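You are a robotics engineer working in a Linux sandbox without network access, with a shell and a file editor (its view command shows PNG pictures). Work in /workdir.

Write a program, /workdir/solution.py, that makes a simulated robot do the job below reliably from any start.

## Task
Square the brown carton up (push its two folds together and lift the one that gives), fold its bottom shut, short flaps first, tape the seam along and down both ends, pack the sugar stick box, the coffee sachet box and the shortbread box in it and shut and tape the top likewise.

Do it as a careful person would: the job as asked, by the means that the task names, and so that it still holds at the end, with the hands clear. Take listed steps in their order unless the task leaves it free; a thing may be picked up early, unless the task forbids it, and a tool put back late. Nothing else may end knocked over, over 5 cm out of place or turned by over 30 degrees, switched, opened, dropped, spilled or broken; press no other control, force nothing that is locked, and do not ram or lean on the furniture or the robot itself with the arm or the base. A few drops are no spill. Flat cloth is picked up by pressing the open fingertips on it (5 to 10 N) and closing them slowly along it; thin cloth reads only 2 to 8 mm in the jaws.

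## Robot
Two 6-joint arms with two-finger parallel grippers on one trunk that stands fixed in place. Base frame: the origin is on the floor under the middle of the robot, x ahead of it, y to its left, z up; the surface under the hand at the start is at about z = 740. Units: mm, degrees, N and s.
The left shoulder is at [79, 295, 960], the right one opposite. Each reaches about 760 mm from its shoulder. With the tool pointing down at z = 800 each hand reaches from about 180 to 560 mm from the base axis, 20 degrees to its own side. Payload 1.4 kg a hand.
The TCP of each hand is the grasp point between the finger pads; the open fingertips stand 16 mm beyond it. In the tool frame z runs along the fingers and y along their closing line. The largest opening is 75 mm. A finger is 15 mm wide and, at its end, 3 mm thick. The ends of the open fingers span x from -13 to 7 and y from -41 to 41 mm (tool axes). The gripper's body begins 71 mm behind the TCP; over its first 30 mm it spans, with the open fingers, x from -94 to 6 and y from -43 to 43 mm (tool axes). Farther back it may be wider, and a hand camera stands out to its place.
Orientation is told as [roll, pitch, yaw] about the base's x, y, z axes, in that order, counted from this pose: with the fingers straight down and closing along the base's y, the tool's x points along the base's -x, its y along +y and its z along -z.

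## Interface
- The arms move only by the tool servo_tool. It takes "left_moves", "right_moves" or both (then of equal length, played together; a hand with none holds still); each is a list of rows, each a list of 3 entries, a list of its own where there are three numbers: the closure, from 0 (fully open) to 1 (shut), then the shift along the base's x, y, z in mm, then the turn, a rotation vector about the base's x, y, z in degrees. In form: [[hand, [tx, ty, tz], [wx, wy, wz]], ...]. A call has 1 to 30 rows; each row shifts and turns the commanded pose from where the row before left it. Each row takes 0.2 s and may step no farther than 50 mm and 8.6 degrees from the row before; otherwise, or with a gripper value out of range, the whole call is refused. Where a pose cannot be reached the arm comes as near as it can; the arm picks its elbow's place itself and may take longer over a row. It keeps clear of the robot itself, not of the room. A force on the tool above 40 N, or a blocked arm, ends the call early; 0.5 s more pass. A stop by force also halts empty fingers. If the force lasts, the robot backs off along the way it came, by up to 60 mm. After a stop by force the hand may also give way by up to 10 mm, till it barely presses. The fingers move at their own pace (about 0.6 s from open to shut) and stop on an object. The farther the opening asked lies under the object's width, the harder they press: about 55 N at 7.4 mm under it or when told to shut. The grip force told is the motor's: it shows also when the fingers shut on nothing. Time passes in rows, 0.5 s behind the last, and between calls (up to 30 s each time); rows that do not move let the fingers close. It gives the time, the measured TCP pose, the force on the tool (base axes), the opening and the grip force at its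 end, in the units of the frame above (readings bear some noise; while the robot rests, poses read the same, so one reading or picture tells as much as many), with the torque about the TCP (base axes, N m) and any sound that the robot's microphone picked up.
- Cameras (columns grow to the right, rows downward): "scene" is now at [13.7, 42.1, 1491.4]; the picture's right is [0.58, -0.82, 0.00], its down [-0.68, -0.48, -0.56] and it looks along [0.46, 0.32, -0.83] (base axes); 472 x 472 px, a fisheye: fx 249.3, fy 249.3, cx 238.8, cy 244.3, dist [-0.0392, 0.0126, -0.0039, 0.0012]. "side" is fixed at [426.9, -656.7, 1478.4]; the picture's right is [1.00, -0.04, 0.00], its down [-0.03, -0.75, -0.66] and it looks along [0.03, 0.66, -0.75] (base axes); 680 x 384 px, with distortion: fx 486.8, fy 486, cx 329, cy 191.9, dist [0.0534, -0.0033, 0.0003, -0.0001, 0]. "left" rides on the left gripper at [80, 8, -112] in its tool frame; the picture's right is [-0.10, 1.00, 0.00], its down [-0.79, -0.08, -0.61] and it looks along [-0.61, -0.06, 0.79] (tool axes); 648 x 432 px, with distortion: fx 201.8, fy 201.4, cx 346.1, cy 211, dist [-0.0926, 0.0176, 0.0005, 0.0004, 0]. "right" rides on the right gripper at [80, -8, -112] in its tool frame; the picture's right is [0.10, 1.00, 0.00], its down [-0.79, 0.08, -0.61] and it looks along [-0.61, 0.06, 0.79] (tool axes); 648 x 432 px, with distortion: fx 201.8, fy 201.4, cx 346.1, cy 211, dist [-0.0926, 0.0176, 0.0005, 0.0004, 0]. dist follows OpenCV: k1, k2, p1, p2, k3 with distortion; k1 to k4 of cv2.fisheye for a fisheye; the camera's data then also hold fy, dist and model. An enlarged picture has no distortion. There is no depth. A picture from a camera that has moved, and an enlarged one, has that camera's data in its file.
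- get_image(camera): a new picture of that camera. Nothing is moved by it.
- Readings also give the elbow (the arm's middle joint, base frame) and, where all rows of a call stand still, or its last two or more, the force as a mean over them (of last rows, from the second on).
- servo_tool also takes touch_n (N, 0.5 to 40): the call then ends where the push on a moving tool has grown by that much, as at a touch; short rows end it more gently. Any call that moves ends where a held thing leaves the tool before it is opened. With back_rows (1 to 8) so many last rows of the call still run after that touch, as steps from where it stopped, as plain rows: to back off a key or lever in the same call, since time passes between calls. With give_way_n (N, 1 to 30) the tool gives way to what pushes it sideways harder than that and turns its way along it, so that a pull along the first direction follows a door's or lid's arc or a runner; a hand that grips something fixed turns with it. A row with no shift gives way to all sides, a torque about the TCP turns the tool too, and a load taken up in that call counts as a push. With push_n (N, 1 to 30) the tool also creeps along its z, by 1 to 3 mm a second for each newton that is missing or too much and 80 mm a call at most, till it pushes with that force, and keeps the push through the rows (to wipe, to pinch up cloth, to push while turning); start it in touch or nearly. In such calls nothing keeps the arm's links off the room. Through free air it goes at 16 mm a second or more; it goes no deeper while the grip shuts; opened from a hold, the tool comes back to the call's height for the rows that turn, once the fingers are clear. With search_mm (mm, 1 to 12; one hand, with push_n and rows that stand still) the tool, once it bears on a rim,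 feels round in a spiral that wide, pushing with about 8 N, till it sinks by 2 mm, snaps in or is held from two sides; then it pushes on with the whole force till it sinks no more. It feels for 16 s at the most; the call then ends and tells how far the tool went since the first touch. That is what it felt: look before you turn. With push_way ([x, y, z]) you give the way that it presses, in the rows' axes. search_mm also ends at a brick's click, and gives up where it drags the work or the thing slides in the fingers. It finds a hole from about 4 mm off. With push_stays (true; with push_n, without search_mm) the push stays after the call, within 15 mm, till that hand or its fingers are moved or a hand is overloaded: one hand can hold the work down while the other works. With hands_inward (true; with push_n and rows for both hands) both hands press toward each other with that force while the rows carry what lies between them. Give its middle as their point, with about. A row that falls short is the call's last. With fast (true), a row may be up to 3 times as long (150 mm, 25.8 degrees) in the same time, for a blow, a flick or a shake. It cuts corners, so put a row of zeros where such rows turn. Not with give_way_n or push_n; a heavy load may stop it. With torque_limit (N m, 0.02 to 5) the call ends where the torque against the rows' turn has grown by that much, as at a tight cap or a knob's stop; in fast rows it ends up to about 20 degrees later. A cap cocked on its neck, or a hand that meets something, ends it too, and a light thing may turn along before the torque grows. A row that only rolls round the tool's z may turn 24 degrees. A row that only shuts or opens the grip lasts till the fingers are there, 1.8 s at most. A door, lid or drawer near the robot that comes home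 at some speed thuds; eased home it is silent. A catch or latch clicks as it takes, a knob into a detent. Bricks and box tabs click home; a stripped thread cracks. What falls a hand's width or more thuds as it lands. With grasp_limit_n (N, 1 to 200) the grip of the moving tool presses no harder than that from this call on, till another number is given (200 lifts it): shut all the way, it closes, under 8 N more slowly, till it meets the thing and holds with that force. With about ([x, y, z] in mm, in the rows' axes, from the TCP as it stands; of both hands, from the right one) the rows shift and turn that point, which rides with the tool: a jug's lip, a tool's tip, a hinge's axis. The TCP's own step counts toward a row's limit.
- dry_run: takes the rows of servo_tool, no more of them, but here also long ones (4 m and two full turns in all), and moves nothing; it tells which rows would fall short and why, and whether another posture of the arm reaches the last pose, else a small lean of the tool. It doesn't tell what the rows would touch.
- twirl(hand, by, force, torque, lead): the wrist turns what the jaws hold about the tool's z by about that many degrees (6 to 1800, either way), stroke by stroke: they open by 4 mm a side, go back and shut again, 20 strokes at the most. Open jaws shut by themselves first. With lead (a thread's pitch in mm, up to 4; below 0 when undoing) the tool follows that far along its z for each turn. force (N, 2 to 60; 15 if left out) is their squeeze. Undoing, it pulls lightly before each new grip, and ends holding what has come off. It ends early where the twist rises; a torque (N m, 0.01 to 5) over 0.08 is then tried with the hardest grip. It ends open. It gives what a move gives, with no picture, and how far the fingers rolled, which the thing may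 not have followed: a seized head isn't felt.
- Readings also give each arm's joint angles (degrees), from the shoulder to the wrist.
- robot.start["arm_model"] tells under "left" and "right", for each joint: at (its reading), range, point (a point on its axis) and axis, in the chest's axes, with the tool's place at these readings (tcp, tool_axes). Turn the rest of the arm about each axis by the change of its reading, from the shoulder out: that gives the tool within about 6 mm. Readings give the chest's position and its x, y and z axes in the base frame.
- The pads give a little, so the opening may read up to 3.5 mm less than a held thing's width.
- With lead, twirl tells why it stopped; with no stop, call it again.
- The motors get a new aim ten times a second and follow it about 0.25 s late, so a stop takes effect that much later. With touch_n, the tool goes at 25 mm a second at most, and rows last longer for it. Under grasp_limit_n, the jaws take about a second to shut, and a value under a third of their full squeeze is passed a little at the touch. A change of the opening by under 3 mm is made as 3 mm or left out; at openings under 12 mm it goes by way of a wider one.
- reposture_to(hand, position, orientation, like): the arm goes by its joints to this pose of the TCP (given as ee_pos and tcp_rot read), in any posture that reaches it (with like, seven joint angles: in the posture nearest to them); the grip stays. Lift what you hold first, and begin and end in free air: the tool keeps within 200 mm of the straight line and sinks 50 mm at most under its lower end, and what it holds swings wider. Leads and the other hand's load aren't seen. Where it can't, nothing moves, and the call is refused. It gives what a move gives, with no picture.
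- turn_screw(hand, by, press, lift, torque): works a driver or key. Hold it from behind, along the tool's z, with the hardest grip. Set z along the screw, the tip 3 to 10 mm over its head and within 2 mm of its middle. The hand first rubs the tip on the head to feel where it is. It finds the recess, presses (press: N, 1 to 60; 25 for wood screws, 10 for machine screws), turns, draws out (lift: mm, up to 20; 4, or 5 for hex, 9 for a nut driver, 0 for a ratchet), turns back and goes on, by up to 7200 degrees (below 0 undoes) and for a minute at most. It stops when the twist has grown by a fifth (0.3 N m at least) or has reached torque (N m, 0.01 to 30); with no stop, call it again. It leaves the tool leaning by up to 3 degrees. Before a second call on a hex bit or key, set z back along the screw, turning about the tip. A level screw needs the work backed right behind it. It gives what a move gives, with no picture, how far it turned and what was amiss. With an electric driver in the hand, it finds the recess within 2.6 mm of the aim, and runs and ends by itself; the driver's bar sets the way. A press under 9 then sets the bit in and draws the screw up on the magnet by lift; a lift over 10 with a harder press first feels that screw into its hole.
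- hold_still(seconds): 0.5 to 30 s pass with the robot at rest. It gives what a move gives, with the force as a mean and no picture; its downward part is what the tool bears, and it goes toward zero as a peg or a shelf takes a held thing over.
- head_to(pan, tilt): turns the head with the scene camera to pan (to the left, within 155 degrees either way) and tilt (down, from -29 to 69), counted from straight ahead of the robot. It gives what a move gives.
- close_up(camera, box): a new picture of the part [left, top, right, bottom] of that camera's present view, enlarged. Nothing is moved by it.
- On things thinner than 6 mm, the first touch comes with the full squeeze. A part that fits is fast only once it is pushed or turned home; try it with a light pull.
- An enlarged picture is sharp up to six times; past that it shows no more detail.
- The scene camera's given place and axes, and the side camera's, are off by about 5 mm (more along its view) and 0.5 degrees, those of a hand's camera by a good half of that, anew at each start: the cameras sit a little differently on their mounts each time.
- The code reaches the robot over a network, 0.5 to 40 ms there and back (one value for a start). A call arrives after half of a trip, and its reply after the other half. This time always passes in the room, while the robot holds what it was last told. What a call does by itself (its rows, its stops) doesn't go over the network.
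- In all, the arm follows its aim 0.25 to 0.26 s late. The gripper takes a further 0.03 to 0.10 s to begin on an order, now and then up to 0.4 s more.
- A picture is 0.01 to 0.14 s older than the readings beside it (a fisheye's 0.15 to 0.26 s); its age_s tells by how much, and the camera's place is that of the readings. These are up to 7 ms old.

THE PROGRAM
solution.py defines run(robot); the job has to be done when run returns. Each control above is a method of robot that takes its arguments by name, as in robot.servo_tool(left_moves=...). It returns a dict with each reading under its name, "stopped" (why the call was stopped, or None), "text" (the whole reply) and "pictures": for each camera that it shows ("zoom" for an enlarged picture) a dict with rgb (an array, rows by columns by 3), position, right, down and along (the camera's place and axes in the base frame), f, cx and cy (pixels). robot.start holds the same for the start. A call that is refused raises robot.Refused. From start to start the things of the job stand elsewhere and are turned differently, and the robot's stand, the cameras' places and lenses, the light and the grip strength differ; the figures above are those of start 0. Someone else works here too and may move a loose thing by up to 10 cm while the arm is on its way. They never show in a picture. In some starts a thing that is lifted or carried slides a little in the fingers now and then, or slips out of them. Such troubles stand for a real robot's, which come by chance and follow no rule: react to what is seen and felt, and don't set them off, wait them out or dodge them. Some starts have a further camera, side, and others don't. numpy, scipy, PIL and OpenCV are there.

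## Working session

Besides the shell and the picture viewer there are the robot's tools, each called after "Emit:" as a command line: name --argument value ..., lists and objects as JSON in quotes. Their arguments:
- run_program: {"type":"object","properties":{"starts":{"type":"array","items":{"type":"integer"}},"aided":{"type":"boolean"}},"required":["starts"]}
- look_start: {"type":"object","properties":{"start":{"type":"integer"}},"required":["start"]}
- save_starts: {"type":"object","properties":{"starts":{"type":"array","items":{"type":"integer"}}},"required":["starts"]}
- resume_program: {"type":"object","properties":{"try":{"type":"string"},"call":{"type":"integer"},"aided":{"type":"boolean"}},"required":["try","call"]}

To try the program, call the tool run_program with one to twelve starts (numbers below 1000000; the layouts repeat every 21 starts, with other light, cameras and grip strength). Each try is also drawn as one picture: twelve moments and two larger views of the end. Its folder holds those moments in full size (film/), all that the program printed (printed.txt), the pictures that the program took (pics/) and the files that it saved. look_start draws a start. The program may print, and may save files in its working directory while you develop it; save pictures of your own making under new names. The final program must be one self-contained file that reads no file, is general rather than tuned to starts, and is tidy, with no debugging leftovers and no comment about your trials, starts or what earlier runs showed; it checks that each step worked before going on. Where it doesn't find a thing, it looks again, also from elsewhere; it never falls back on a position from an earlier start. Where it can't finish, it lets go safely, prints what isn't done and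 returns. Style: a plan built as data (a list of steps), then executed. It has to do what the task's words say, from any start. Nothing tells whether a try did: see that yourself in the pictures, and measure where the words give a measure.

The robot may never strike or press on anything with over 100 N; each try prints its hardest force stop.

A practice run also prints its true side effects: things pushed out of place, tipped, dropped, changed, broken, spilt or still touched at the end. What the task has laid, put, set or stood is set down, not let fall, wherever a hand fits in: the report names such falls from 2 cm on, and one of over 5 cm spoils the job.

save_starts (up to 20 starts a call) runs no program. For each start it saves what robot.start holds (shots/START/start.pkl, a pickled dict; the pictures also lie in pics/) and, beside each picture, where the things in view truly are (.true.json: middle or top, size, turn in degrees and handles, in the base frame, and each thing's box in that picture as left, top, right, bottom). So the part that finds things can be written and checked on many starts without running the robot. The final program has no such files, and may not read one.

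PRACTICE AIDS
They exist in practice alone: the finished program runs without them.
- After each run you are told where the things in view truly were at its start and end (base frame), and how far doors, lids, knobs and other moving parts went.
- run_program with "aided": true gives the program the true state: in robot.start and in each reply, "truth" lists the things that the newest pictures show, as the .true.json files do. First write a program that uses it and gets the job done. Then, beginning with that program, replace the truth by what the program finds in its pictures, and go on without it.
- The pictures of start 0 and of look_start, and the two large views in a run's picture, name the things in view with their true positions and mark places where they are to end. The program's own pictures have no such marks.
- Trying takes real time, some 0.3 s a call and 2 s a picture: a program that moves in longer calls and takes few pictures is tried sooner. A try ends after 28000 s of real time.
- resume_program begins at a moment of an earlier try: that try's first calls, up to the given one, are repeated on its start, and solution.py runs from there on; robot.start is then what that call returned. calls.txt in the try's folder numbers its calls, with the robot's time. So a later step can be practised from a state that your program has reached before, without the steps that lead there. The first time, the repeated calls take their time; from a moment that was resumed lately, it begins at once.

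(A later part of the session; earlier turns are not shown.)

```bash
cd /workdir; ls; wc -l src/*.py; cat src/e_job.py
```

```text
__pycache__
bot.py
build.py
dev.py
dry.py
dry2.py
ed.py
fitk.py
geo.py
gun.py
kin.py
lab.py
last.sh
lib0.py
log.txt
looks.py
mont.py
overview.py
pics
pm.py
pr.sh
raw.pkl
runs
s2.py
shots
sm.sh
solution.py
src
srch.py
st.py
start0
stn.py
tk.sh
tp2.py
track.txt
v
vis.py
   288 src/a_geom.py
   307 src/b_arms.py
    46 src/c_things.py
   370 src/d_eyes.py
   187 src/dev_hook.py
   944 src/e_job.py
    19 src/f_run.py
  2161 total


# ---------------------------------------------------------------- the job

def close_to(pose, other, distance=10.0, angle=5.0):
    return np.linalg.norm(pose.p - other.p) < distance and np.linalg.norm(turn_between(pose.R, other.R)) < angle


def wedge(carton, pitch, lean):
    """Fingers coming down from over the carton's left end, closing across it."""
    return rot(carton.a, pitch) @ rot(carton.n, -lean) @ pointing(-Z, -carton.a)


def on_left_flap(carton, angle, force=0.0, gap=0.0):
    radius, pitch, lean, swing = lookup(angle, [(30, 69, 16, 38, 16), (60, 65, 14, 38, 12), (90, 62, 8, 35, 5), (120, 64, 2, 30, 0), (150, 70, 0, 26, 0)])
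    return pressing(carton.flap('left'), angle, radius, 0 * Z, rot(Z, swing) @ wedge(carton, pitch, lean), force, gap, 0.75)


def on_right_flap(carton, angle, force=0.0, gap=0.0):
    direction, tilt, roll = lookup(angle, [(10, 78, 26, -62), (98, 100, 18, -75)])
    return pressing(carton.flap('right'), angle, 62, 46 * carton.n, tilted(carton.yaw + direction, tilt, roll), force, gap)


def on_front_flap(carton, angle, force=0.0, gap=0.0):
    return pressing(carton.flap('front'), angle, np.interp(angle, (30, 90), (66, 58)), 60 * carton.a, tilted(carton.yaw + 115, 42), force, gap)


def on_back_flap(carton, angle, force=0.0, gap=0.0):
    """Parted jaws, the farther finger on the back flap and the nearer one over the front flap."""
    flap, spot = carton.flap('back'), np.array([0, 26, 14.0])
    point = flap.hinge - 75 * carton.a + 61 * flap.along(angle) + (4 + gap) * flap.outward(angle)
    return placed(point, wedge(carton, -8, 44), spot, PARTED).pushing(-flap.outward(angle) * force * 72 / 61, spot)


def over_both_flaps(carton, pitch=0.0):
    return placed(carton.on_top(-75, 0, 6), wedge(carton, pitch, 42), grip=PARTED)


def by_long_flap(carton, side, angle=0.0):
    return pinching(carton.flap(side), angle, -103 * carton.a, 68 * carton.a, 65)


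def by_handle(carton, angle=0.0, side='back'):
    """The grasp on a long flap by which the open carton is held and carried."""
    return pinching(carton.flap(side), angle, -30 * carton.a, 50 * carton.a, 68)


def by_right_flap(carton, angle=0.0):
    return pinching(carton.flap('right'), angle, 0 * Z, 35 * carton.n)


def box_grasp(box, way, lean):
    """Jaws across a box, the fingers leaning along it, one way or the other."""
    along = way * box.axes[:, 0]
    R = rot(np.cross(Z, along), -lean) @ pointing(-Z, -along)
    return Pose(box.centre + (box.size[2] / 2 - 8) * Z - 8 * along, R, OPEN)


def dragging(arm, point, force=0 * Z):
    """One fingertip of the parted jaws on top of a thing, the arm stretched as need be."""
    R, spot = tilted(heading(point - arm.base), 25, -55 * arm.sign), TIP + [0, 17 * arm.sign, 0]
    pose = arm.eased(placed(point, R, spot, 0.6), spot, 10)
    return arm.firmly(pose, force, spot, 72) if force.any() else pose


def towing(box, way, direction):
    """Where a fingertip tows a box by one end, and where its middle gets. It swings round gently, as a pull across the box would tip it."""
    axis, arm = heading(way * box.axes[:, 0]), box.size[0] / 2 - 26
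    swing = np.clip(wrapped(direction - axis), -45, 45)
    point = box.centre + box.axes @ [way * arm, -way * swing / 5, box.size[2] / 2]
    for _ in range(11):
        yield point, point - arm * toward(axis)
        swing = np.clip(wrapped(direction - axis), -45, 45)
        point, axis = point + 20 * toward(axis + swing), axis + swing / 4


# where the carton stands to be folded, taped and packed, and where it lies to be stood up
FOLDING_PLACE, TAPING_PLACE, PACKING_PLACE = Carton(440, -80, -42), Carton(440, -80, -35), Carton(426, -62, -42)
LYING_PLACE = Carton(466, -77, -50, 90)
# how far the roller lies across the seam from where the joints tell, by the gun's lean
WRIST_GIVE = [(-22, -8), (12, 0), (35, 3), (54, 9)]
FACING = -8
# joint angles, like those of the job, at which each hand's camera is shown the things on the table
POSTURES = {
    'left': [(45, 55, 52, 62, 90, 40), (20, 40, 80, 40, 85, -15), (15, 30, 100, 25, 50, 5), (35, 25, 105, 15, 70, 70),
             (60, 15, 130, -30, 110, 90), (55, 20, 105, 35, 110, 40), (40, 20, 115, 10, 105, 10), (45, 25, 105, 15, 105, -45),
             (40, 5, 145, -25, 110, -5), (65, -5, 160, -25, 130, -65), (35, -10, 135, 15, 105, 15), (30, 0, 145, -15, 90, 25)],
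    'right': [(-35, 40, 85, 60, 70, 80), (5, 20, 110, 25, 95, -30), (20, 25, 100, 40, 100, 0), (30, 30, 100, 0, 75, -20),
              (85, 5, 145, -40, 150, 65), (30, 40, 75, 55, 60, -100), (25, 30, 100, 45, 40, -95), (20, 35, 90, 40, 50, -55),
              (0, 40, 70, 65, 100, -65), (-20, 35, 80, 60, 60, -55), (-25, 45, 80, 30, 40, -45), (-35, 40, 85, 30, 45, -105)]}
BRACE = 0.85
PACKING_LEAN = 22
LEANS = (PACKING_LEAN, 30, 42, 6)
# where each box goes: across the carton, how far the hand leans off the wall, and on which other box
PACKING = {'sugar stick box': (37, 8, None), 'coffee sachet box': (-33, -7, None), 'shortbread box': (-30, -4, 'coffee sachet box')}


class Job:
    def __init__(self, robot):
        self.body = Body(robot)
        self.left, self.right = self.body.arms
        self.go, self.move = self.body.go, self.body.move
        self.eyes = Eyes(self.body)
        self.room = self.carton = self.gun = self.gun_home = self.gun_hold = self.gun_in_hand = self.box_in_hand = None
        self.goods, self.packed, self.strokes = {}, {}, 0
        self.offset = self.trim = 0 * Z

    # ------------------------------------------------------------ looking and getting there

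    def obstacles(self):
        things = [self.gun, *self.goods.values(), *(self.room.fixtures if self.room else [])]
        return [box for box in things if box is not None] + (self.carton.panels() if self.carton else [])

    def travel(self, arm, goal):
        self.body.travel(arm, goal, self.obstacles())

    def park(self, *arms):
        for arm in arms or self.body.arms:
            goal = Pose(np.array([260, -520.0 * arm.sign, 980]), tilted(-25 * arm.sign, 25), OPEN)
            if not close_to(arm.pose, goal):
                self.travel(arm, goal)

    def gripping(self, arm):
        return arm.aim.grip == SHUT and self.body.opening(arm) > 1.2

    def idle(self, arm):
        return not arm.pose.wrench.any() and not self.gripping(arm)

    def search(self, what, see, known):
        """What a look finds. Failing that, look all over the table and from elsewhere, idle hands out of the way."""
        thing = see(not known)
        for pan in (FACING, FACING + 25, FACING - 25):
            if thing is not None:
                return thing
            for arm in filter(self.idle, self.body.arms):
                self.park(arm)
            self.eyes.face(pan)
            thing = see(True)
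            if pan != FACING:
                self.eyes.face(FACING)
        if thing is None:
            raise Trouble(f'the {what} is not to be seen')
        return thing

    def see_carton(self):
        self.carton = self.search('carton', partial(self.eyes.carton, self.carton), self.carton)
        return self.carton

    def see_gun(self):
        self.gun = self.search('tape gun', partial(self.eyes.gun, self.gun), self.gun)
        return self.gun

    def see_goods(self):
        guesses = {name: self.goods.get(name) for name in GOODS if name not in self.packed}
        self.goods = self.search(' or '.join(guesses), partial(self.eyes.goods, guesses, self.carton), all(guesses.values()))
        return self.goods

    def see_things(self):
        return np.array([thing.centre for thing in (self.see_carton(), *self.see_goods().values(), self.see_gun())])

    def approach(self, see, poses):
        """Bring hands to their poses by a thing, and follow it if it has been moved meanwhile."""
        for _ in range(5):
            thing = see()
            behind = {arm: pose for arm, pose in poses(thing).items() if not close_to(arm.pose, pose, 15, 7)}
            if not behind:
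                return thing
            for arm, pose in behind.items():
                self.travel(arm, pose)
        raise Trouble('the thing does not stay in its place')

    def rise(self, arm):
        """Lift a hand that is in or by the carton straight up over its flaps."""
        if self.carton and np.linalg.norm((arm.pose.p - self.carton.centre)[:2]) < 170:
            self.go(arm, arm.eased(arm.pose.shifted(max(0, self.carton.centre[2] + 175 - arm.pose.p[2]) * Z)))

    def let_go(self):
        """Put down what the hands hold, and take them clear."""
        for arm in self.body.arms[::-1]:
            pose, push = self.body.measured(arm).gripping(arm.aim.grip), arm.pose.wrench[:3]
            if self.body.opening(arm) < 12:
                arm.unload()
            with suppress(Trouble):
                if len(arm.load):
                    self.go(arm, arm.bearing(pose), arm.bearing(arm.eased(pose.shifted(70 * Z))))
                elif self.gripping(arm):
                    self.go(arm, pose, *[pose.gripping(HALF)] * 2, arm.eased(pose.gripping(HALF).backed(70)))
                else:
                    self.go(arm, pose, arm.eased(pose.shifted(-70 * unit(push)) if push.any() else pose.backed(70)))
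                self.rise(arm)
            if len(arm.load):
                with suppress(Trouble):
                    self.rest_gun() if arm is self.right else self.put_box(*self.box_in_hand)
        for arm in self.body.arms:
            with suppress(Trouble):
                self.park(arm)

    def together(self, stages, **options):
        """Lead both hands through stages, each of which has a pose for either."""
        self.move({arm: [stage[arm] for stage in stages] for arm in self.body.arms}, **options)

    def settle(self, arm, pose):
        """Correct the aim until the hand has really got to a pose; gives the correction."""
        shift = np.zeros(3)
        for _ in range(3):
            self.go(arm, pose.shifted(shift), step=12)
            error = pose.p - self.body.measured(arm).p
            if np.linalg.norm(error) < 4:
                break
            if np.linalg.norm(error) > 30:
                raise Trouble(f'the {arm.side} hand is held back')
            shift = shift + error
        return shift

    # ------------------------------------------------------------ holding flaps

    def shut_on_flap(self, arm, *path):
        try:
            self.go(arm, *path, grasp_limit_n=200)
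        except Slipped:
            self.go(arm, path[-1], step=10)
        if not 1.2 < self.body.opening(arm) < 6:
            raise Trouble(f'the {arm.side} hand has not got the flap (jaws at {self.body.opening(arm)} mm)')

    def take_flap(self, arm, pose):
        self.go(arm, pose.backed(70).gripping(OPEN), pose.gripping(OPEN))
        self.shut_on_flap(arm, pose.gripping(HALF), pose)

    def leave_flap(self, arm, back=80):
        pose = arm.pose.relaxed().gripping(0.55)
        self.go(arm, arm.pose.relaxed(), pose, pose, pose.backed(back))

    def bend(self, arm, grasp, start, end):
        self.go(arm, *[grasp(angle) for angle in np.linspace(start, end, 6)[1:]], turn=4.5)
        hand = self.body.measured(arm)
        print('   bend', start, end, self.body.opening(arm), (hand.p - arm.pose.p).round(), np.linalg.norm(turn_between(hand.R, arm.pose.R)).round())
        if not 1.2 < self.body.opening(arm) < 7.5:
            raise Trouble('the flap does not bend')

    def crease(self, side, start):
        """Bend the long flap in the left hand so far in, and for so long, that it stays half shut."""
        grasp = partial(by_long_flap, self.carton, side)
        self.bend(self.left, grasp, start, 66)
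        self.carton.flaps[side] = 37.0
        self.body.wait(10)
        self.bend(self.left, grasp, 66, 38)
        self.leave_flap(self.left, 75)

    def push_flap(self, arm, touch, start, end, brace=BRACE):
        """Push a flap over as hard as it takes, while the other hand holds the carton against a share of the push."""
        base = self.body.arms[arm is self.left]
        holding, shift, extra = base.pose, 0 * Z, 0.0; trace = []
        rest = self.body.measured(base).p
        self.go(arm, touch(start, 0, 4), step=8)
        for angle in np.linspace(start, end, round((end - start) / 12) + 1):
            for _ in range(3):
                pose = touch(angle, np.interp(angle - start, (0, 12 + start / 2, 45, 120), (3.5, 8.5, 8.5, 5)) + extra)
                against = holding.pushing(-brace * pose.wrench[:3] * [1, 1, 0], holding.R.T @ (pose.p + pose.R @ TIP - holding.p))
                self.move({arm: [pose.shifted(shift)], base: [against]}, step=10)
                lag = pose.p - self.body.measured(arm).p + self.body.measured(base).p - rest
                push = unit(pose.wrench[:3])
                behind = lag @ push
                if np.linalg.norm(lag - min(behind, 0) * push) > 35:
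                    raise Trouble('the flap is stuck')
                extra = np.clip(extra + behind / 6, -2, 5) if angle > start else 0.0
                shift = 0.8 * shift + 0.5 * (lag - behind * push)
                trace.append(round(behind))
                if behind < 8:
                    break
        print('   push', start, end, trace)
        self.go(base, holding)
        return shift

    # ------------------------------------------------------------ steps

    def survey(self):
        self.park()
        self.eyes.face(FACING)
        self.eyes.learn_wood()
        self.eyes.calibrate()
        self.room = self.eyes.room()
        self.see_things()

    def calibrate_hand(self, side):
        """Learn where a hand truly is from what its camera shows in many postures."""
        body, arm = self.body, getattr(self, side)
        views, hands, before = [], [], self.see_things()
        for posture in np.array(POSTURES[side], float):
            if arm.gaps([posture], OPEN, self.obstacles()).min() > 25:
                self.travel(arm, arm.pose_at(posture, OPEN))
                body.wait(.5)
                views.append(self.eyes.hand_view(arm))
                hands.append(body.read(arm))
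        self.park(arm)
        if np.linalg.norm(self.see_things() - before, axis=1).max() > 8:
            raise Trouble('a thing has been moved meanwhile')
        fit = self.eyes.calibrate_hand(arm, views, hands, self.carton, self.goods, self.gun)
        print('   hand', side, len(views), round(fit, 2), arm.offsets, np.linalg.norm([arm.error(q)[:3] for q in arm.postures], axis=1).round())
        body.resync(arm, OPEN)
< truncated lines 347-697 >
...n(self, goal):
        """Carry the gun low over the table to another place, unless it is there."""
        right, end = self.right, gun_grasp(goal, FROM_BEHIND)
        for _ in range(3):
            if close_to(gun_grasp(self.see_gun(), FROM_BEHIND), end, 22, 12):
                return
            gun = self.approach(self.see_gun, lambda gun: {right: gun_grasp(gun, FROM_BEHIND).backed(80).gripping(OPEN)})
            self.gun_home = self.gun_home or gun
            self.take_gun(gun, FROM_BEHIND)
            self.go(right, right.bearing(right.pose.shifted(15 * Z)), right.bearing(end.shifted(15 * Z)), end, turn=5)
            self.leave_gun(goal)
            self.park()
        raise Trouble('the tape gun does not come to its place')

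    def take_gun(self, gun, hold):
        right, pose = self.right, gun_grasp(gun, hold)
        self.go(right, pose.backed(70).gripping(OPEN), pose.gripping(OPEN))
        self.go(right, pose.gripping(HALF), pose, grasp_limit_n=200)
        if not 17 < self.body.opening(right) < 28:
            raise Trouble('the right hand has not got the gun')
        right.load = np.c_[in_hand(GUN_BALLS[:, :3], hold), GUN_BALLS[:, 3]]
        right.weight, right.mass_centre, self.gun = GUN_WEIGHT, in_hand(GUN_MASS, hold), None
        self.gun_hold = hold

    def leave_gun(self, place):
        right, pose = self.right, self.right.pose.relaxed().gripping(0.2)
        self.go(right, pose, pose, right.eased(pose.shifted(80 * Z)))
        right.unload()
        self.gun = place

    def gun_stand(self):
        return on_table(max(455, self.room.front + 145), -422, 55, GUN_SIZE)

    def lay_gun_ready(self):
        self.move_gun(self.gun_stand())
        self.gun_home = self.gun_home or self.gun

    def put_gun_back(self):
        self.move_gun(self.gun_home)

    def spread_long_flaps(self):
        """Bend the long flaps a little outward, as one that leans in bars the short ones."""
        left, right = self.left, self.right
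        carton = self.bring_to_fold()
        self.go(right, by_right_flap(carton).pushing(-6 * Z))
        for side in ('back', 'front'):
            grasp = partial(by_handle, carton, side=side)
            if self.idle(left):
                self.travel(left, grasp().backed(75).gripping(OPEN))
                self.take_flap(left, grasp())
            self.bend(left, grasp, 0, -20)
            self.body.wait(5)
            self.bend(left, grasp, -20, -4)
            self.leave_flap(left)
        self.leave_flap(right)
        self.park()

    def bring_to_fold(self):
        """Draw the carton to its place by the back flap, and take the right flap as well."""
        left, right = self.left, self.right
        self.carton = replace(self.take_handle().between(FOLDING_PLACE, 1), corner=90.0)
        self.go(left, by_handle(self.carton), step=10, turn=3)
        self.settle(left, by_handle(self.carton))
        carton = self.carton = replace(self.see_carton(), corner=90.0)
        if carton.tip or not carton.near(FOLDING_PLACE, 35, 10):
            raise Trouble('the carton does not come to its place')
        self.go(left, by_handle(carton, -4))
        self.travel(right, by_right_flap(carton).backed(75).gripping(OPEN))
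        self.take_flap(right, by_right_flap(carton))
        return carton

    def fold_left_flap(self):
        """Bend the left flap in so far that it stays shut, while the right hand holds the carton by the right one."""
        left, right = self.left, self.right
        carton = self.bring_to_fold()
        self.bend(right, lambda angle: by_right_flap(carton, angle), 0, 22)
        carton.flaps = dict(carton.flaps, right=22.0)
        self.leave_flap(left)
        self.travel(left, on_left_flap(carton, 0, 0, 35))
        carton.flaps['left'] = 146.0
        self.push_flap(left, partial(on_left_flap, carton), 0, 146)
        self.body.wait(15)
        self.go(left, *[on_left_flap(carton, angle, 0, 4) for angle in np.linspace(146, 80, 5)],
                on_left_flap(carton, 60, 0, 30), on_left_flap(carton, 30, 0, 50), step=12)
        carton.flaps['left'] = 86.0

    def fold_right_flap(self):
        """Hold the right flap down until the front flap has come over it."""
        left, right = self.left, self.right
        carton = self.see_carton() if self.idle(right) else self.carton
        if carton.flaps['front']:
            return
        self.travel(left, by_long_flap(carton, 'front').backed(75).gripping(OPEN))
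        self.take_flap(left, by_long_flap(carton, 'front'))
        if not self.idle(right):
            self.bend(right, lambda angle: by_right_flap(carton, angle), 22, 10)
            self.leave_flap(right, 60)
        carton.flaps['right'] = 10.0
        self.travel(right, on_right_flap(carton, 10, 0, 28))
        carton.flaps['right'] = 98.0
        self.push_flap(right, partial(on_right_flap, carton), 10, 98)
        self.body.wait(8)
        self.bend(left, lambda angle: by_long_flap(carton, 'front', angle), 0, 32)
        self.go(right, on_right_flap(carton, 90, 0, 4), right.eased(on_right_flap(carton, 90).shifted(85 * Z), TIP), step=15)
        carton.flaps['right'] = 86.0
        self.crease('front', 32)

    def press_front_flap(self, brace):
        right, carton = self.right, self.carton
        carton.flaps['front'] = 37.0
        self.travel(right, on_front_flap(carton, 36, 0, 30))
        carton.flaps['front'] = 90.0
        self.push_flap(right, partial(on_front_flap, carton), 36, 90, brace)
        self.go(right, on_front_flap(carton, 90, 12), step=8)

    def fold_long_flaps(self):
        """Turn the carton for taping, press the front flap down with the right hand, and crease the back one."""
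        left = self.left
        if self.carton.flaps['back']:
            return
        carton = self.approach(self.see_carton, lambda carton: {left: by_long_flap(carton, 'back').backed(75).gripping(OPEN)})
        self.take_flap(left, by_long_flap(carton, 'back'))
        self.carton = carton.between(TAPING_PLACE, 1)
        self.go(left, by_long_flap(self.carton, 'back'), step=10, turn=2)
        self.press_front_flap(BRACE)
        self.crease('back', 0)

    def hold_flaps_shut(self):
        """Press the back flap down beside the front one, and level the left hand on both by feeling each."""
        left, right, carton = self.left, self.right, self.see_carton()
        carton.flaps['back'] = 37.0
        if self.idle(right):
            self.press_front_flap(0)
        self.travel(left, on_back_flap(carton, 36, 0, 22))
        carton.flaps['back'] = 90.0
        shift = self.push_flap(left, partial(on_back_flap, carton), 36, 90, 0) * [1, 1, 0]

        def fingertips(pitch):
            self.go(left, left.firmly(over_both_flaps(carton, pitch).shifted(shift), -22 * Z), turn=4)
            hand = self.body.measured(left)
            return [(hand.p + hand.R @ (TIP + side * 26 * Y) - carton.on_top())[2] for side in (1, -1)]

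        far, near = fingertips(-9)[0], fingertips(7)[1]
        print('   tips', round(far, 1), round(near, 1))
        if max(far, near) > 25 or abs(far - near) > 12:
            raise Trouble('the long flaps do not shut')
        fingertips(far - near - 1.3)
        self.go(right, on_front_flap(carton, 80, 0, 20), on_front_flap(carton, 60, 0, 40), step=25)

    def roller(self, u, above, lean, force=0 * Z, across=0.0):
        """The right hand's pose that has the gun's roller at a place by the carton's top."""
        across = across - lookup(lean, WRIST_GIVE)[0] + (0, 6, -6)[self.strokes % 3]
        (spot, hold), point = self.gun_in_hand, self.carton.on_top(u, across, above) + self.offset + self.trim
        poses = [placed(point, hanging(-self.carton.a, lean + more) @ hold, spot) for more in range(0, 14, 2)]
        pose = next((pose for pose in poses if self.right.margin(pose) > 8), poses[-1])
        return self.right.bearing(pose).pushing(force, spot)

    def draw(self, *stages, step=8):
        """Lead the roller through stages. Where it strays, trim the aim; where it bears on the carton, note the surface."""
        self.go(self.right, *[self.roller(*stage) for stage in stages], step=step)
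        hand, pose = self.body.measured(self.right), self.right.pose
        error = pose.p - self.trim - hand.p + (pose.R - hand.R) @ self.gun_in_hand[0]
        if np.linalg.norm(error) > 35:
            raise Trouble('the tape gun is held back')
        push = unit(stages[-1][3]) if np.any(stages[-1][3:4]) else 0 * Z
        self.offset = self.offset - push * (error @ push)
        self.trim = self.trim + 0.8 * (error - push * (error @ push))
        return np.linalg.norm(error)

    def bring_roller(self, *stages):
        """Draw through the air, until the roller is really at the last stage."""
        for _ in range(4):
            if self.draw(*stages) < 3.5:
                return
            stages = stages[-1:]

    def lift_gun(self):
        """Take the gun, and find how it sits in the fingers by setting its roller on the top, off the seam."""
        right = self.right
        gun = self.approach(self.see_gun, lambda gun: {right: gun_grasp(gun, FROM_AHEAD).backed(80).gripping(OPEN)})
        self.take_gun(gun, FROM_AHEAD)
        self.go(right, *[right.bearing(right.pose.shifted(height * Z)) for height in (40, 90)])
        self.gun_in_hand = in_hand(GUN_ROLLER, FROM_AHEAD), FROM_AHEAD
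        self.offset = self.trim = 0 * Z
        self.travel(right, self.roller(85, 50, 12, across=-48))
        self.go(right, self.roller(85, 25, 12, across=-48), self.roller(85, 2, 12, -2 * Z, -48), step=7)
        self.body.wait(1)
        hand, (spot, hold) = self.body.measured(right), self.gun_in_hand
        seen = self.eyes.roller(hand, hand.p + hand.R @ spot, hand.R @ hold.T, self.see_carton().on_top(above=ROLLER_RADIUS)[2])
        if seen is None:
            raise Trouble('the roller is not to be seen on the carton')
        point, axes = seen
        if np.linalg.norm(point - hand.p - hand.R @ spot) > 42:
            raise Trouble('the gun has slid in the fingers')
        self.gun_in_hand = hand.R.T @ (point - hand.p), axes.T @ hand.R
        self.go(right, self.roller(90, 35, 12, across=-40), self.roller(175, 35, 0), self.roller(170, -50, -22))

    def tape_seam(self):
        """Draw tape up the right end, along the seam and down the left end."""
        left, carton, draw = self.left, self.carton, self.draw
        a, n, end = carton.a, carton.n, LENGTH / 2 + BOARD + ROLLER_RADIUS
        for side in (0, 7, -7, 14, -14):
            self.bring_roller((end + 14, -50, -22, 0 * Z, side))
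            self.bring_roller((end + 10, -45, -22, 0 * Z, side))
            self.body.sounds = ''
            draw((end, -44, -22, 0 * Z, side), (end, -43, -22, -5 * a, side), step=5)
            draw((end, -30, -22, -6 * a, side), step=4)
            if 'rip' in self.body.sounds:
                break
            draw((end + 14, -34, -22, 0 * Z, side))
        else:
            raise Trouble('the tape does not take')
        for height in (-56, -30, -10):
            draw((end, height, -22, -5.5 * a, side), step=4)
        self.go(self.right, self.roller(end, 8, -22, -5 * a, side), self.roller(end, 22, -22, -4 * a, side), step=5)
        self.bring_roller((100, 30, -10), (104, 24, 18))
        draw((104, 8, 18), (104, 8, 18), (104, 12, 18, -2 * Z), (104, 12, 18, -6 * Z), step=5)
        draw((114, 12, 18, -6 * Z), step=4)
        draw((82, 12, 18, -6 * Z), step=4)
        draw((52, 12, 20, -6 * Z), step=4)
        lifted = left.pose.relaxed().shifted(8 * Z)
        hold = placed(carton.on_top(-30, 68, 3), tilted(carton.yaw - 45, 52, -45))
        self.go(left, lifted, lifted, lifted.shifted(-35 * a), lifted.shifted(40 * n - 70 * a + 20 * Z).gripping(HALF),
                hold.shifted(70 * n - 60 * a + 35 * Z), hold.shifted(20 * n + 35 * Z), hold.shifted(15 * Z),
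                left.firmly(hold, -22 * Z), step=25)
        self.see_carton()
        draw((-36, 12, 35, -6 * Z), step=4)
        draw((-100, 12, 46, -6 * Z), step=4)
        draw((-117, 12, 48, -6 * Z), step=4)
        self.bring_roller((-118, 18, 50), (-end - 14, 20, 52))
        self.bring_roller((-end - 12, -12, 54))
        draw((-end, -12, 54), (-end, -12, 54, 5.2 * a))
        draw((-end, -32, 54, 5.2 * a), step=4)
        draw((-end, -52, 54, 5.2 * a), step=4)
        self.go(self.right, self.roller(-end, -50, 35, 3 * a), turn=3)
        draw((-end - 30, -50, 35))
        self.go(left, hold.shifted(15 * Z), hold.shifted(70 * n - 60 * a + 35 * Z))
        self.park(left)

    def rest_gun(self):
        right, stand = self.right, self.gun_stand()
        if len(right.load):
            pose = gun_grasp(stand, self.gun_hold)
            self.travel(right, pose.shifted(90 * Z))
            self.go(right, right.bearing(pose.shifted(25 * Z)), pose.shifted(2 * Z), step=15)
            self.leave_gun(stand)
        self.park(right)

    def check_tape(self):
        bare = self.eyes.bare_seam(self.see_carton())
        self.strokes = self.strokes + 1 if bare else 0
        if bare:
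            raise Trouble(f'{bare} mm of the seam are bare')


# ---------------------------------------------------------------- the plan

@dataclass(eq=False)
class Step:
    """Something to do, and the steps that lead up to it again after trouble."""
    name: str
    action: Callable
    lead_up: list = field(default_factory=list)


def shutting(end):
    """The steps that fold and tape one end of the carton."""
    ready = Step('lay the tape gun ready', Job.lay_gun_ready)
    hold = Step(f'hold the {end} shut', Job.hold_flaps_shut)
    lift = Step(f'take the tape gun to the {end}', Job.lift_gun, [ready, hold])
    tape = Step(f'tape the {end}', Job.tape_seam, [ready, hold, lift])
    rest = Step(f'lay the tape gun beside the {end}', Job.rest_gun)
    return [ready,
            Step(f'fold the left {end} flap', Job.fold_left_flap, [Step(f'spread the long {end} flaps', Job.spread_long_flaps)]),
            Step(f'fold the right {end} flap', Job.fold_right_flap),
            Step(f'fold the long {end} flaps', Job.fold_long_flaps),
            hold, lift, tape, rest,
            Step(f'see that the {end} is taped', Job.check_tape, [ready, hold, lift, tape, rest])]


CLEARING = [Step('set the goods ready', Job.tidy_goods), Step('slide the carton into place', Job.slide_carton)]
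TIPPING = Step('tip the carton over', Job.lay_down)
PLAN = [
    Step('look round', Job.survey),
    *[Step(f'calibrate the {side} hand', partial(Job.calibrate_hand, side=side)) for side in POSTURES],
    *CLEARING,
    Step('square the carton up', Job.square_up, CLEARING),
    Step('stand the carton bottom up', Job.stand_up),
    *shutting('bottom'),
    TIPPING,
    Step('stand the carton top up', Job.stand_up, [TIPPING]),
    *[Step(f'pack the {name}', partial(Job.pack, name=name)) for name in GOODS],
    *shutting('top'),
    Step('put the tape gun back', Job.put_gun_back),
]
```

```bash
cd /workdir; sed -n 345,700p src/e_job.py
```

```text
        box, others, places = self.goods[name], self.others(name), []
        for x in np.arange(self.room.front + 50, 600, 25):
            for y in np.arange(100, self.room.left - 50, 25):
                for yaw in (0, -45, -90, 45):
                    place = on_table(x, y, yaw, box.size)
                    roomy = on_table(x, y, yaw, box.size + [30, 75, 0]).points(5)
                    corners = place.points()
                    if (corners[:, 0].min() > self.room.front + 20 and corners[:, 1].max() < self.room.left - 20
                            and all(other.distance(roomy).min() > 0 for other in others)):
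                        places.append(place)
        places.sort(key=lambda place: np.linalg.norm(place.centre - box.centre))
        return (place for place in places if self.well_placed(replace(place, size=place.size + [30, 30, 0]), others))

    def take_box(self, name, leans):
        """Lift a box with the left hand, aiming aside if a finger lands on it; gives the lean of the grasp."""
        left = self.left

        def grasp(goods):
            choice = self.best_grasp(goods[name], leans, self.others(name))
            if choice is None:
                raise Trouble(f'the {name} cannot be taken where it is')
            return choice

        goods = self.approach(self.see_goods, lambda goods: {left: box_grasp(goods[name], *grasp(goods)).shifted(70 * Z)})
        box, choice = goods[name], grasp(goods)
        for aside in (0, 10, -10, 20, -20):
            pose = box_grasp(box, *choice).shifted(aside * box.axes[:, 1])
            self.go(left, left.pose.shifted((pose.p - left.pose.p + 45 * Z) * Z), pose.shifted(45 * Z), pose, step=14)
            if self.body.measured(left).p[2] < pose.p[2] + 12:
                break
        self.go(left, pose.gripping(SHUT), grasp_limit_n=18)
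        if abs(self.body.opening(left) + 2 - box.size[1:]).min() > 6:
            self.go(left, pose, pose, pose.shifted(70 * Z))
            raise Trouble(f'the left hand has not got the {name}')
        balls = box.centre + np.outer((-40, 0, 40), box.axes[:, 0])
        left.load = np.c_[(balls - pose.p) @ pose.R, [28] * 3]
        left.weight, left.mass_centre = GOODS_WEIGHT, left.load[1, :3]
        self.box_in_hand = name, self.goods.pop(name), choice[1]
        self.go(left, left.bearing(pose.gripping(SHUT).shifted(70 * Z)), step=15)
        return choice[1]

    def set_box_down(self, pose, nudge=0 * Z):
        left = self.left
        pose = pose.gripping(SHUT)
        above = left.eased(pose.shifted(45 * Z), spare=16)
        shift = self.settle(left, left.bearing(above))
        self.go(left, *[left.bearing(left.eased(pose.shifted(shift + 10 * Z + way))) for way in (0, nudge)],
                left.eased(pose.shifted(shift * [1, 1, 0] + nudge - 3 * Z)), step=8)
        left.unload()
        pose = left.pose.gripping(1 - (self.body.opening(left) + 13) / JAWS)
        self.go(left, pose, pose, pose, above.gripping(pose.grip), step=12)

    def put_box(self, name, place, lean):
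        """Set the box in the left hand down on the table."""
        left, poses = self.left, [box_grasp(place, way, lean) for way in (1, -1)]
        pose = max(poses, key=lambda pose: min(left.margin(pose), left.margin(pose.shifted(70 * Z))))
        self.travel(left, pose.gripping(SHUT).shifted(70 * Z))
        self.set_box_down(pose)
        self.goods[name] = place

    def drag_nearer(self, name):
        """Tow a box that is out of reach toward the left arm by a fingertip on its top."""
        def plan(goods):
            box, others, rated = goods[name], self.others(name), []
            for arm, way, aside in product(self.body.arms, (1, -1), range(-75, 76, 15)):
                points = []
                for point, middle in towing(box, way, heading(self.left.base - box.centre) + aside):
                    if (min(arm.margin(dragging(arm, point + height * Z)) for height in (0, 50)) < 4
                            or min(other.distance(point + 8 * Z) for other in others) < 40
                            or middle[0] < self.room.front + 70 or middle[1] > self.room.left - 70):
                        break
                    points = points + [point]
                    before, after = (np.linalg.norm((place - self.left.base)[:2]) for place in (box.centre, middle))
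                    if len(points) > 3 and after < before - 15:
                        rated.append((max(after, 500) + 2 * len(points), arm, points))
            if not rated:
                raise Trouble(f'the {name} is out of reach')
            return min(rated, key=lambda option: option[0])[1:]

        def waiting(goods):
            arm, points = plan(goods)
            return {arm: dragging(arm, points[0] + 50 * Z)}

        arm, points = plan(self.approach(self.see_goods, waiting))
        shift = self.settle(arm, dragging(arm, points[0] + 25 * Z)) * [1, 1, 0]
        points = [point + shift for point in points]
        self.go(arm, dragging(arm, points[0] + 8 * Z), dragging(arm, points[0], -8 * Z), step=9)
        self.go(arm, *[dragging(arm, point, 3 * unit(point - last) - 8 * Z) for last, point in zip(points, points[1:])], step=12)
        self.go(arm, dragging(arm, points[-1]), dragging(arm, points[-1] + 50 * Z))

    def tidy_goods(self):
        """Move the goods that are in the carton's way or out of reach."""
        for _ in range(12):
            goods = self.see_goods()
            astray = [name for name, box in goods.items() if not self.well_placed(box, self.others(name))]
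            if not astray:
                return
            astray.sort(key=lambda name: np.linalg.norm(goods[name].centre - self.left.base))
            handy = [name for name in astray if self.best_grasp(goods[name], LEANS, self.others(name))]
            name, place = next(((name, place) for name in handy for place in self.free_places(name)), (None, None))
            if name:
                self.put_box(name, place, self.take_box(name, LEANS))
            elif handy == astray:
                raise Trouble(f'there is no room for the {astray[0]}')
            else:
                self.drag_nearer(next(name for name in astray if name not in handy))
            self.park()
        raise Trouble('the goods are not ready')

    def put_in(self, name):
        """Set a box down at the right end of the carton, clear of the left flap; gives the height at which its top then lies over the floor."""
        left, (across, roll, under) = self.left, PACKING[name]
        self.take_box(name, [PACKING_LEAN])
        carton, size, floor = self.see_carton(), GOODS[name], self.packed.get(under, 0)
        top = floor + size[1] + size[2] - self.body.opening(left) - 2

        def over(u, n, t, roll=0.0):
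            return left.eased(Pose(carton.at(u, n, t), rot(carton.a, roll) @ wedge(carton, 0, PACKING_LEAN)))

        depth = -SHORT_HINGE + BOARD / 2 + floor + size[2] - 8 + abs(roll) * .45
        entry = [over(5, 0, 195), over(15, 0, 140), over(30, 0, 100), over(36, across * .5, depth + 65, roll * .5)]
        self.travel(left, entry[0])
        self.go(left, *map(left.bearing, entry[1:]), step=14)
        self.set_box_down(over(38, across, depth, roll), 14 * carton.a)
        self.go(left, *[pose.gripping(left.pose.grip) for pose in entry[:0:-1]], over(5, 0, 175).gripping(left.pose.grip), step=16)
        self.park()
        return top

    def pack(self, name):
        top = GOODS[name][2]
        for _ in range(3):
            if self.eyes.shows_inside(self.see_carton(), name):
                self.packed[name] = top
                self.goods.pop(name, None)
                return
            self.tidy_goods()
            top = self.put_in(name)
        raise Trouble(f'the {name} is not in the carton')

    def slide_carton(self):
        """Slide the flat carton to its place under a fingertip of each hand."""
        def fingers(carton, height=0.0, press=0.0, goal=None):
            poses = {}
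            for arm in self.body.arms:
                point = carton.at(120 * arm.sign) * [1, 1, 0]
                pull = 0 * Z if goal is None else goal.at(120 * arm.sign) * [1, 1, 0] - point
                poses[arm] = dragging(arm, point + (TABLE + 11 + height) * Z, 4.5 * pull / max(np.linalg.norm(pull), 10) - press * Z)
            return poses

        for _ in range(4):
            if self.see_carton().near(self.squaring_place(), 16, 4):
                return
            carton = self.approach(self.see_carton, lambda carton: fingers(carton, 40))
            place = self.squaring_place()
            beyond = carton.between(place, 2)
            self.together([fingers(carton, 8), fingers(carton, 0, 8)], step=9)
            self.together([fingers(carton.between(place, k), 0, 8, beyond) for k in np.linspace(0, 1, 6)], step=10)
            self.together([fingers(place, 0, 8), fingers(place), fingers(place, 40)], step=12)
            self.carton = place
        raise Trouble('the carton does not come to its place')

    def square_up(self):
        """Push the two folds together, lift the one that gives, and crease the tube well past square."""
        left, right = self.left, self.right

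        def hands(carton):
            """Where the left fold is to be pushed to, the finger that stops it there, and the one by the right fold."""
            a, away = carton.a, np.cross(Z, carton.a)
            reach = LENGTH / 2 + WIDTH / 2 * cos_sin(carton.corner)[0]
            stop = carton.at(-reach - 14) * [1, 1, 0] + TABLE * Z
            upright = pointing(-Z, -away)
            leaning = left.eased(touching(stop - 3 * a, -Z, rot(away, -32) @ upright), TIP, 14).R
            return stop, touching(stop - 3 * a, -Z, leaning), touching(stop + (2 * reach + 36) * a, -Z, rot(away, -4) @ upright)

        def waiting(carton):
            _, backing, lifter = hands(carton)
            return {left: backing.shifted(35 * Z), right: lifter.shifted(35 * Z)}

        carton = self.approach(self.see_carton, waiting)
        a, away = carton.a, np.cross(Z, carton.a)
        stop, backing, lifter = hands(carton)
        R = lifter.R
        self.move({left: [backing.shifted(8 * Z), backing.pushing(-4 * Z), backing.pushing(-14 * Z)],
                   right: [lifter.shifted(8 * Z), lifter.pushing(-3 * Z)]}, step=8)
        backing = replace(backing, p=self.body.measured(left).p)
        lifter = lifter.shifted((self.body.measured(right).p - lifter.p) * Z)
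        self.go(right, lifter.shifted(1.5 * Z), lifter.shifted(1.5 * Z - 31 * a).pushing(-4 * a), step=7)
        lifter = replace(lifter, p=self.body.measured(right).p * [1, 1, 0] + lifter.p * Z)
        spot = np.array([0, 5, 4.0])
        hinge = lifter.p + R @ spot - (WIDTH + 7) * a - 8.5 * Z
        for force, lift in ((12, 10), (18, 15), (23, 19), (26, 23), (26, 33)):
            self.move({left: [backing.pushing(0.7 * force * a - 14 * Z)] * 3,
                       right: [lifter.shifted(lift * Z).pushing(-force * a, spot)] * 3}, step=10)

        def fold(angle):
            c, s = cos_sin(angle)
            return hinge + WIDTH * (a * c + Z * s)

        def squeeze(angle):
            return np.interp(angle, (15, 30, 45, 60, 90), (21, 14, 9, 5.5, 2.5))

        def raising(angle):
            axes = rot(a, np.interp(angle, (30, 90), (0, 26))) @ R
            return placed(fold(angle) + 2 * Z, axes, spot).pushing(unit(stop - fold(angle)) * squeeze(angle), spot)

        def raise_fold(angles):
            self.move({left: [backing.pushing(0.7 * squeeze(angle) * a - min(14, 4 + squeeze(angle)) * Z) for angle in angles],
                       right: [raising(angle) for angle in angles]}, step=12)

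        def creasing(angle, share, down, side):
            axes = rot(a, 26 + 6 * share) @ rot(away, -41 * share + max(0, angle - 90) / 4) @ R
            contact = spot + share * np.array([0, 1, -6])
            place = fold(angle) + BOARD * cos_sin(angle)[1] * a + 2 * Z
            return placed(place, axes, contact).pushing(-side * cos_sin(angle)[1] * a - down * Z, contact)

        raise_fold(range(15, 46, 3))
        if (self.body.measured(right).p - right.pose.p) @ a > 16:
            self.go(right, *[placed(fold(angle) + 25 * a, R, spot) for angle in (45, 30, 15, 5)], step=12)
            raise Trouble('the fold did not give')
        raise_fold(range(50, 91, 5))
        self.go(right, *[creasing(90, k, 2 + 6 * k * k, 2.5) for k in np.linspace(.1, 1, 10)], step=10)
        self.go(left, backing.shifted(10 * Z - 12 * a), backing.shifted(100 * Z - 60 * a), step=15)
        self.carton = replace(carton, corner=135.0).standing_at(stop + (LENGTH / 2 - 60) * a)
        self.park(left)
        self.go(right, *[creasing(angle, 1, 8, 2.5) for angle in np.linspace(90, 140, 10)], step=10)
        self.body.wait(20)
        self.go(right, *[creasing(angle, 1, 3.5, 1) for angle in np.linspace(140, 95, 8)], step=10)
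        self.go(right, right.pose.relaxed().shifted(40 * a + 50 * Z), step=12)
        self.carton = replace(carton, corner=92.0).standing_at(stop + LENGTH / 2 * a)
        self.park(right)
        if not 72 < self.see_carton().corner < 112:
            raise Trouble('the carton does not stay square')

    def lay_down(self):
        """Carry the taped carton between two fingertips and lay it with its open end toward the robot.

        Squeezed off its middle, a carton that stands with its shut end up swings over as it is lifted."""
        def squeezing(point, yaw, force=0.0, gap=0.0):
            poses = {}
            for arm, R in ((self.left, tilted(-70, 50, 30)), (self.right, tilted(*lookup(yaw, [(-80, 60, 45), (-47, 64, 57), (-33, 74, 57)]), 72))):
                inward = -arm.sign * toward(yaw)
                wall = point - (LENGTH / 2 + BOARD + gap) * inward
                poses[arm] = touching(wall, inward, arm.eased(placed(wall, R), TIP).R).pushing(force * (inward + Z / 15))
            return poses

        def spot(carton):
            return carton.at(0, 50, 15) if carton.tip else carton.at(0, -50, -15)

        for _ in range(3):
            carton = self.see_carton()
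            if carton.near(LYING_PLACE, 40, 10) if carton.tip else not carton.flaps['back']:
                return
            carton = self.approach(self.see_carton, lambda carton: squeezing(spot(carton), carton.yaw, 0, 40))
            goal = carton.tumbled()[0] if carton.flaps['back'] else carton
            goal = goal.between(LYING_PLACE, 1)
            start, end, away = spot(carton), spot(goal), np.cross(Z, goal.a)
            # share of the way, and how far above and short of the straight line
            stages = [(0, 20, 0), (1, 20, 0)] if carton.tip else [(0, 53, -5), (.3, 73, 3), (1, 62, 35), (1, 47, 25)]
            self.together([squeezing(start, carton.yaw, 0, 4), squeezing(start, carton.yaw, 10)], step=8)
            self.together([squeezing(start + (end - start) * share + above * Z - short * away, carton.between(goal, share).yaw, 10)
                           for share, above, short in stages + [(1, -3, 0)]], step=6)
            self.together([squeezing(end, goal.yaw), squeezing(end + 10 * Z, goal.yaw, 0, 40)], step=8)
            self.carton = goal
            self.park()
        raise Trouble('the carton does not come to lie in its place')

    def hook_flap(self):
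        """Raise the lying carton's upper flap on one finger until the jaws can shut on it; gives the carton then."""
        left, hooked = self.left, 20.0 if self.carton.floored else 35.0

        def tipped(carton, by):
            """The carton tipped about its far edge, and drawn a little nearer."""
            c, s = cos_sin(by)
            shift = np.cross(Z, carton.a) * (carton.foot * (1 - c) + (WIDTH / 2 + BOARD) * s - by / 2)
            return replace(carton, tip=90 - by).standing_at(carton.centre + shift)

        def under(carton, by):
            R = by_handle(tipped(carton, hooked)).R
            return Pose(by_handle(tipped(carton, by)).p + np.interp(by, (0, hooked), (-12, JAWS / 2 - 4)) * R[:, 1], R, OPEN)

        carton = self.approach(self.see_carton, lambda carton: {left: under(carton, 0).backed(70)})
        self.go(left, under(carton, 0).backed(65), *[under(carton, by) for by in np.linspace(0, hooked, 5)], step=14)
        pose = by_handle(tipped(carton, hooked))
        self.shut_on_flap(left, *[pose.shifted((1 - k) * (JAWS / 2 - 4) * pose.R[:, 1]).gripping(k) for k in np.linspace(.15, 1, 7)])
        return tipped(carton, hooked)

    def take_handle(self):
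        carton = self.approach(self.see_carton, lambda carton: {self.left: by_handle(carton).backed(75).gripping(OPEN)})
        self.take_flap(self.left, by_handle(carton))
        return carton

    def stand_up(self):
        """Take the lying carton by its upper flap and stand it with that end up."""
        left, pose = self.left, by_handle(self.see_carton())
        start = self.take_handle() if min(left.margin(pose), left.margin(pose.backed(75))) > 7 else self.hook_flap()
        end = start.between(PACKING_PLACE if start.floored else FOLDING_PLACE, 1)
        path = [by_handle(start.between(end, k)).shifted(22 * min(1, 4 * k) * Z).pushing(1.2 * Z) for k in np.linspace(0, 1, 9)[1:]]
        self.go(left, *path, step=20, turn=4)
        self.go(left, by_handle(end), step=8)
        self.leave_flap(left)
        self.carton = end
        self.park()
        if self.see_carton().tip:
            raise Trouble('the carton does not stand')

    def move_gun(self, goal):
        """Carry the gun low over the table to another place, unless it is there."""
        right, end = self.right, gun_grasp(goal, FROM_BEHIND)
        for _ in range(3):
            if close_to(gun_grasp(self.see_gun(), FROM_BEHIND), end, 22, 12):
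                return
            gun = self.approach(self.see_gun, lambda gun: {right: gun_grasp(gun, FROM_BEHIND).backed(80).gripping(OPEN)})
            self.gun_home = self.gun_home or gun
            self.take_gun(gun, FROM_BEHIND)
            self.go(right, right.bearing(right.pose.shifted(15 * Z)), right.bearing(end.shifted(15 * Z)), end, turn=5)
            self.leave_gun(goal)
            self.park()
        raise Trouble('the tape gun does not come to its place')

    def take_gun(self, gun, hold):
        right, pose = self.right, gun_grasp(gun, hold)
        self.go(right, pose.backed(70).gripping(OPEN), pose.gripping(OPEN))
        self.go(right, pose.gripping(HALF), pose, grasp_limit_n=200)
        if not 17 < self.body.opening(right) < 28:
            raise Trouble('the right hand has not got the gun')
        right.load = np.c_[in_hand(GUN_BALLS[:, :3], hold), GUN_BALLS[:, 3]]
        right.weight, right.mass_centre, self.gun = GUN_WEIGHT, in_hand(GUN_MASS, hold), None
        self.gun_hold = hold

    def leave_gun(self, place):
        right, pose = self.right, self.right.pose.relaxed().gripping(0.2)
        self.go(right, pose, pose, right.eased(pose.shifted(80 * Z)))
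        right.unload()
        self.gun = place

    def gun_stand(self):
        return on_table(max(455, self.room.front + 145), -422, 55, GUN_SIZE)

    def lay_gun_ready(self):
        self.move_gun(self.gun_stand())
        self.gun_home = self.gun_home or self.gun

    def put_gun_back(self):
        self.move_gun(self.gun_home)

    def spread_long_flaps(self):
        """Bend the long flaps a little outward, as one that leans in bars the short ones."""
        left, right = self.left, self.right
        carton = self.bring_to_fold()
        self.go(right, by_right_flap(carton).pushing(-6 * Z))
        for side in ('back', 'front'):
            grasp = partial(by_handle, carton, side=side)
            if self.idle(left):
                self.travel(left, grasp().backed(75).gripping(OPEN))
                self.take_flap(left, grasp())
            self.bend(left, grasp, 0, -20)
```

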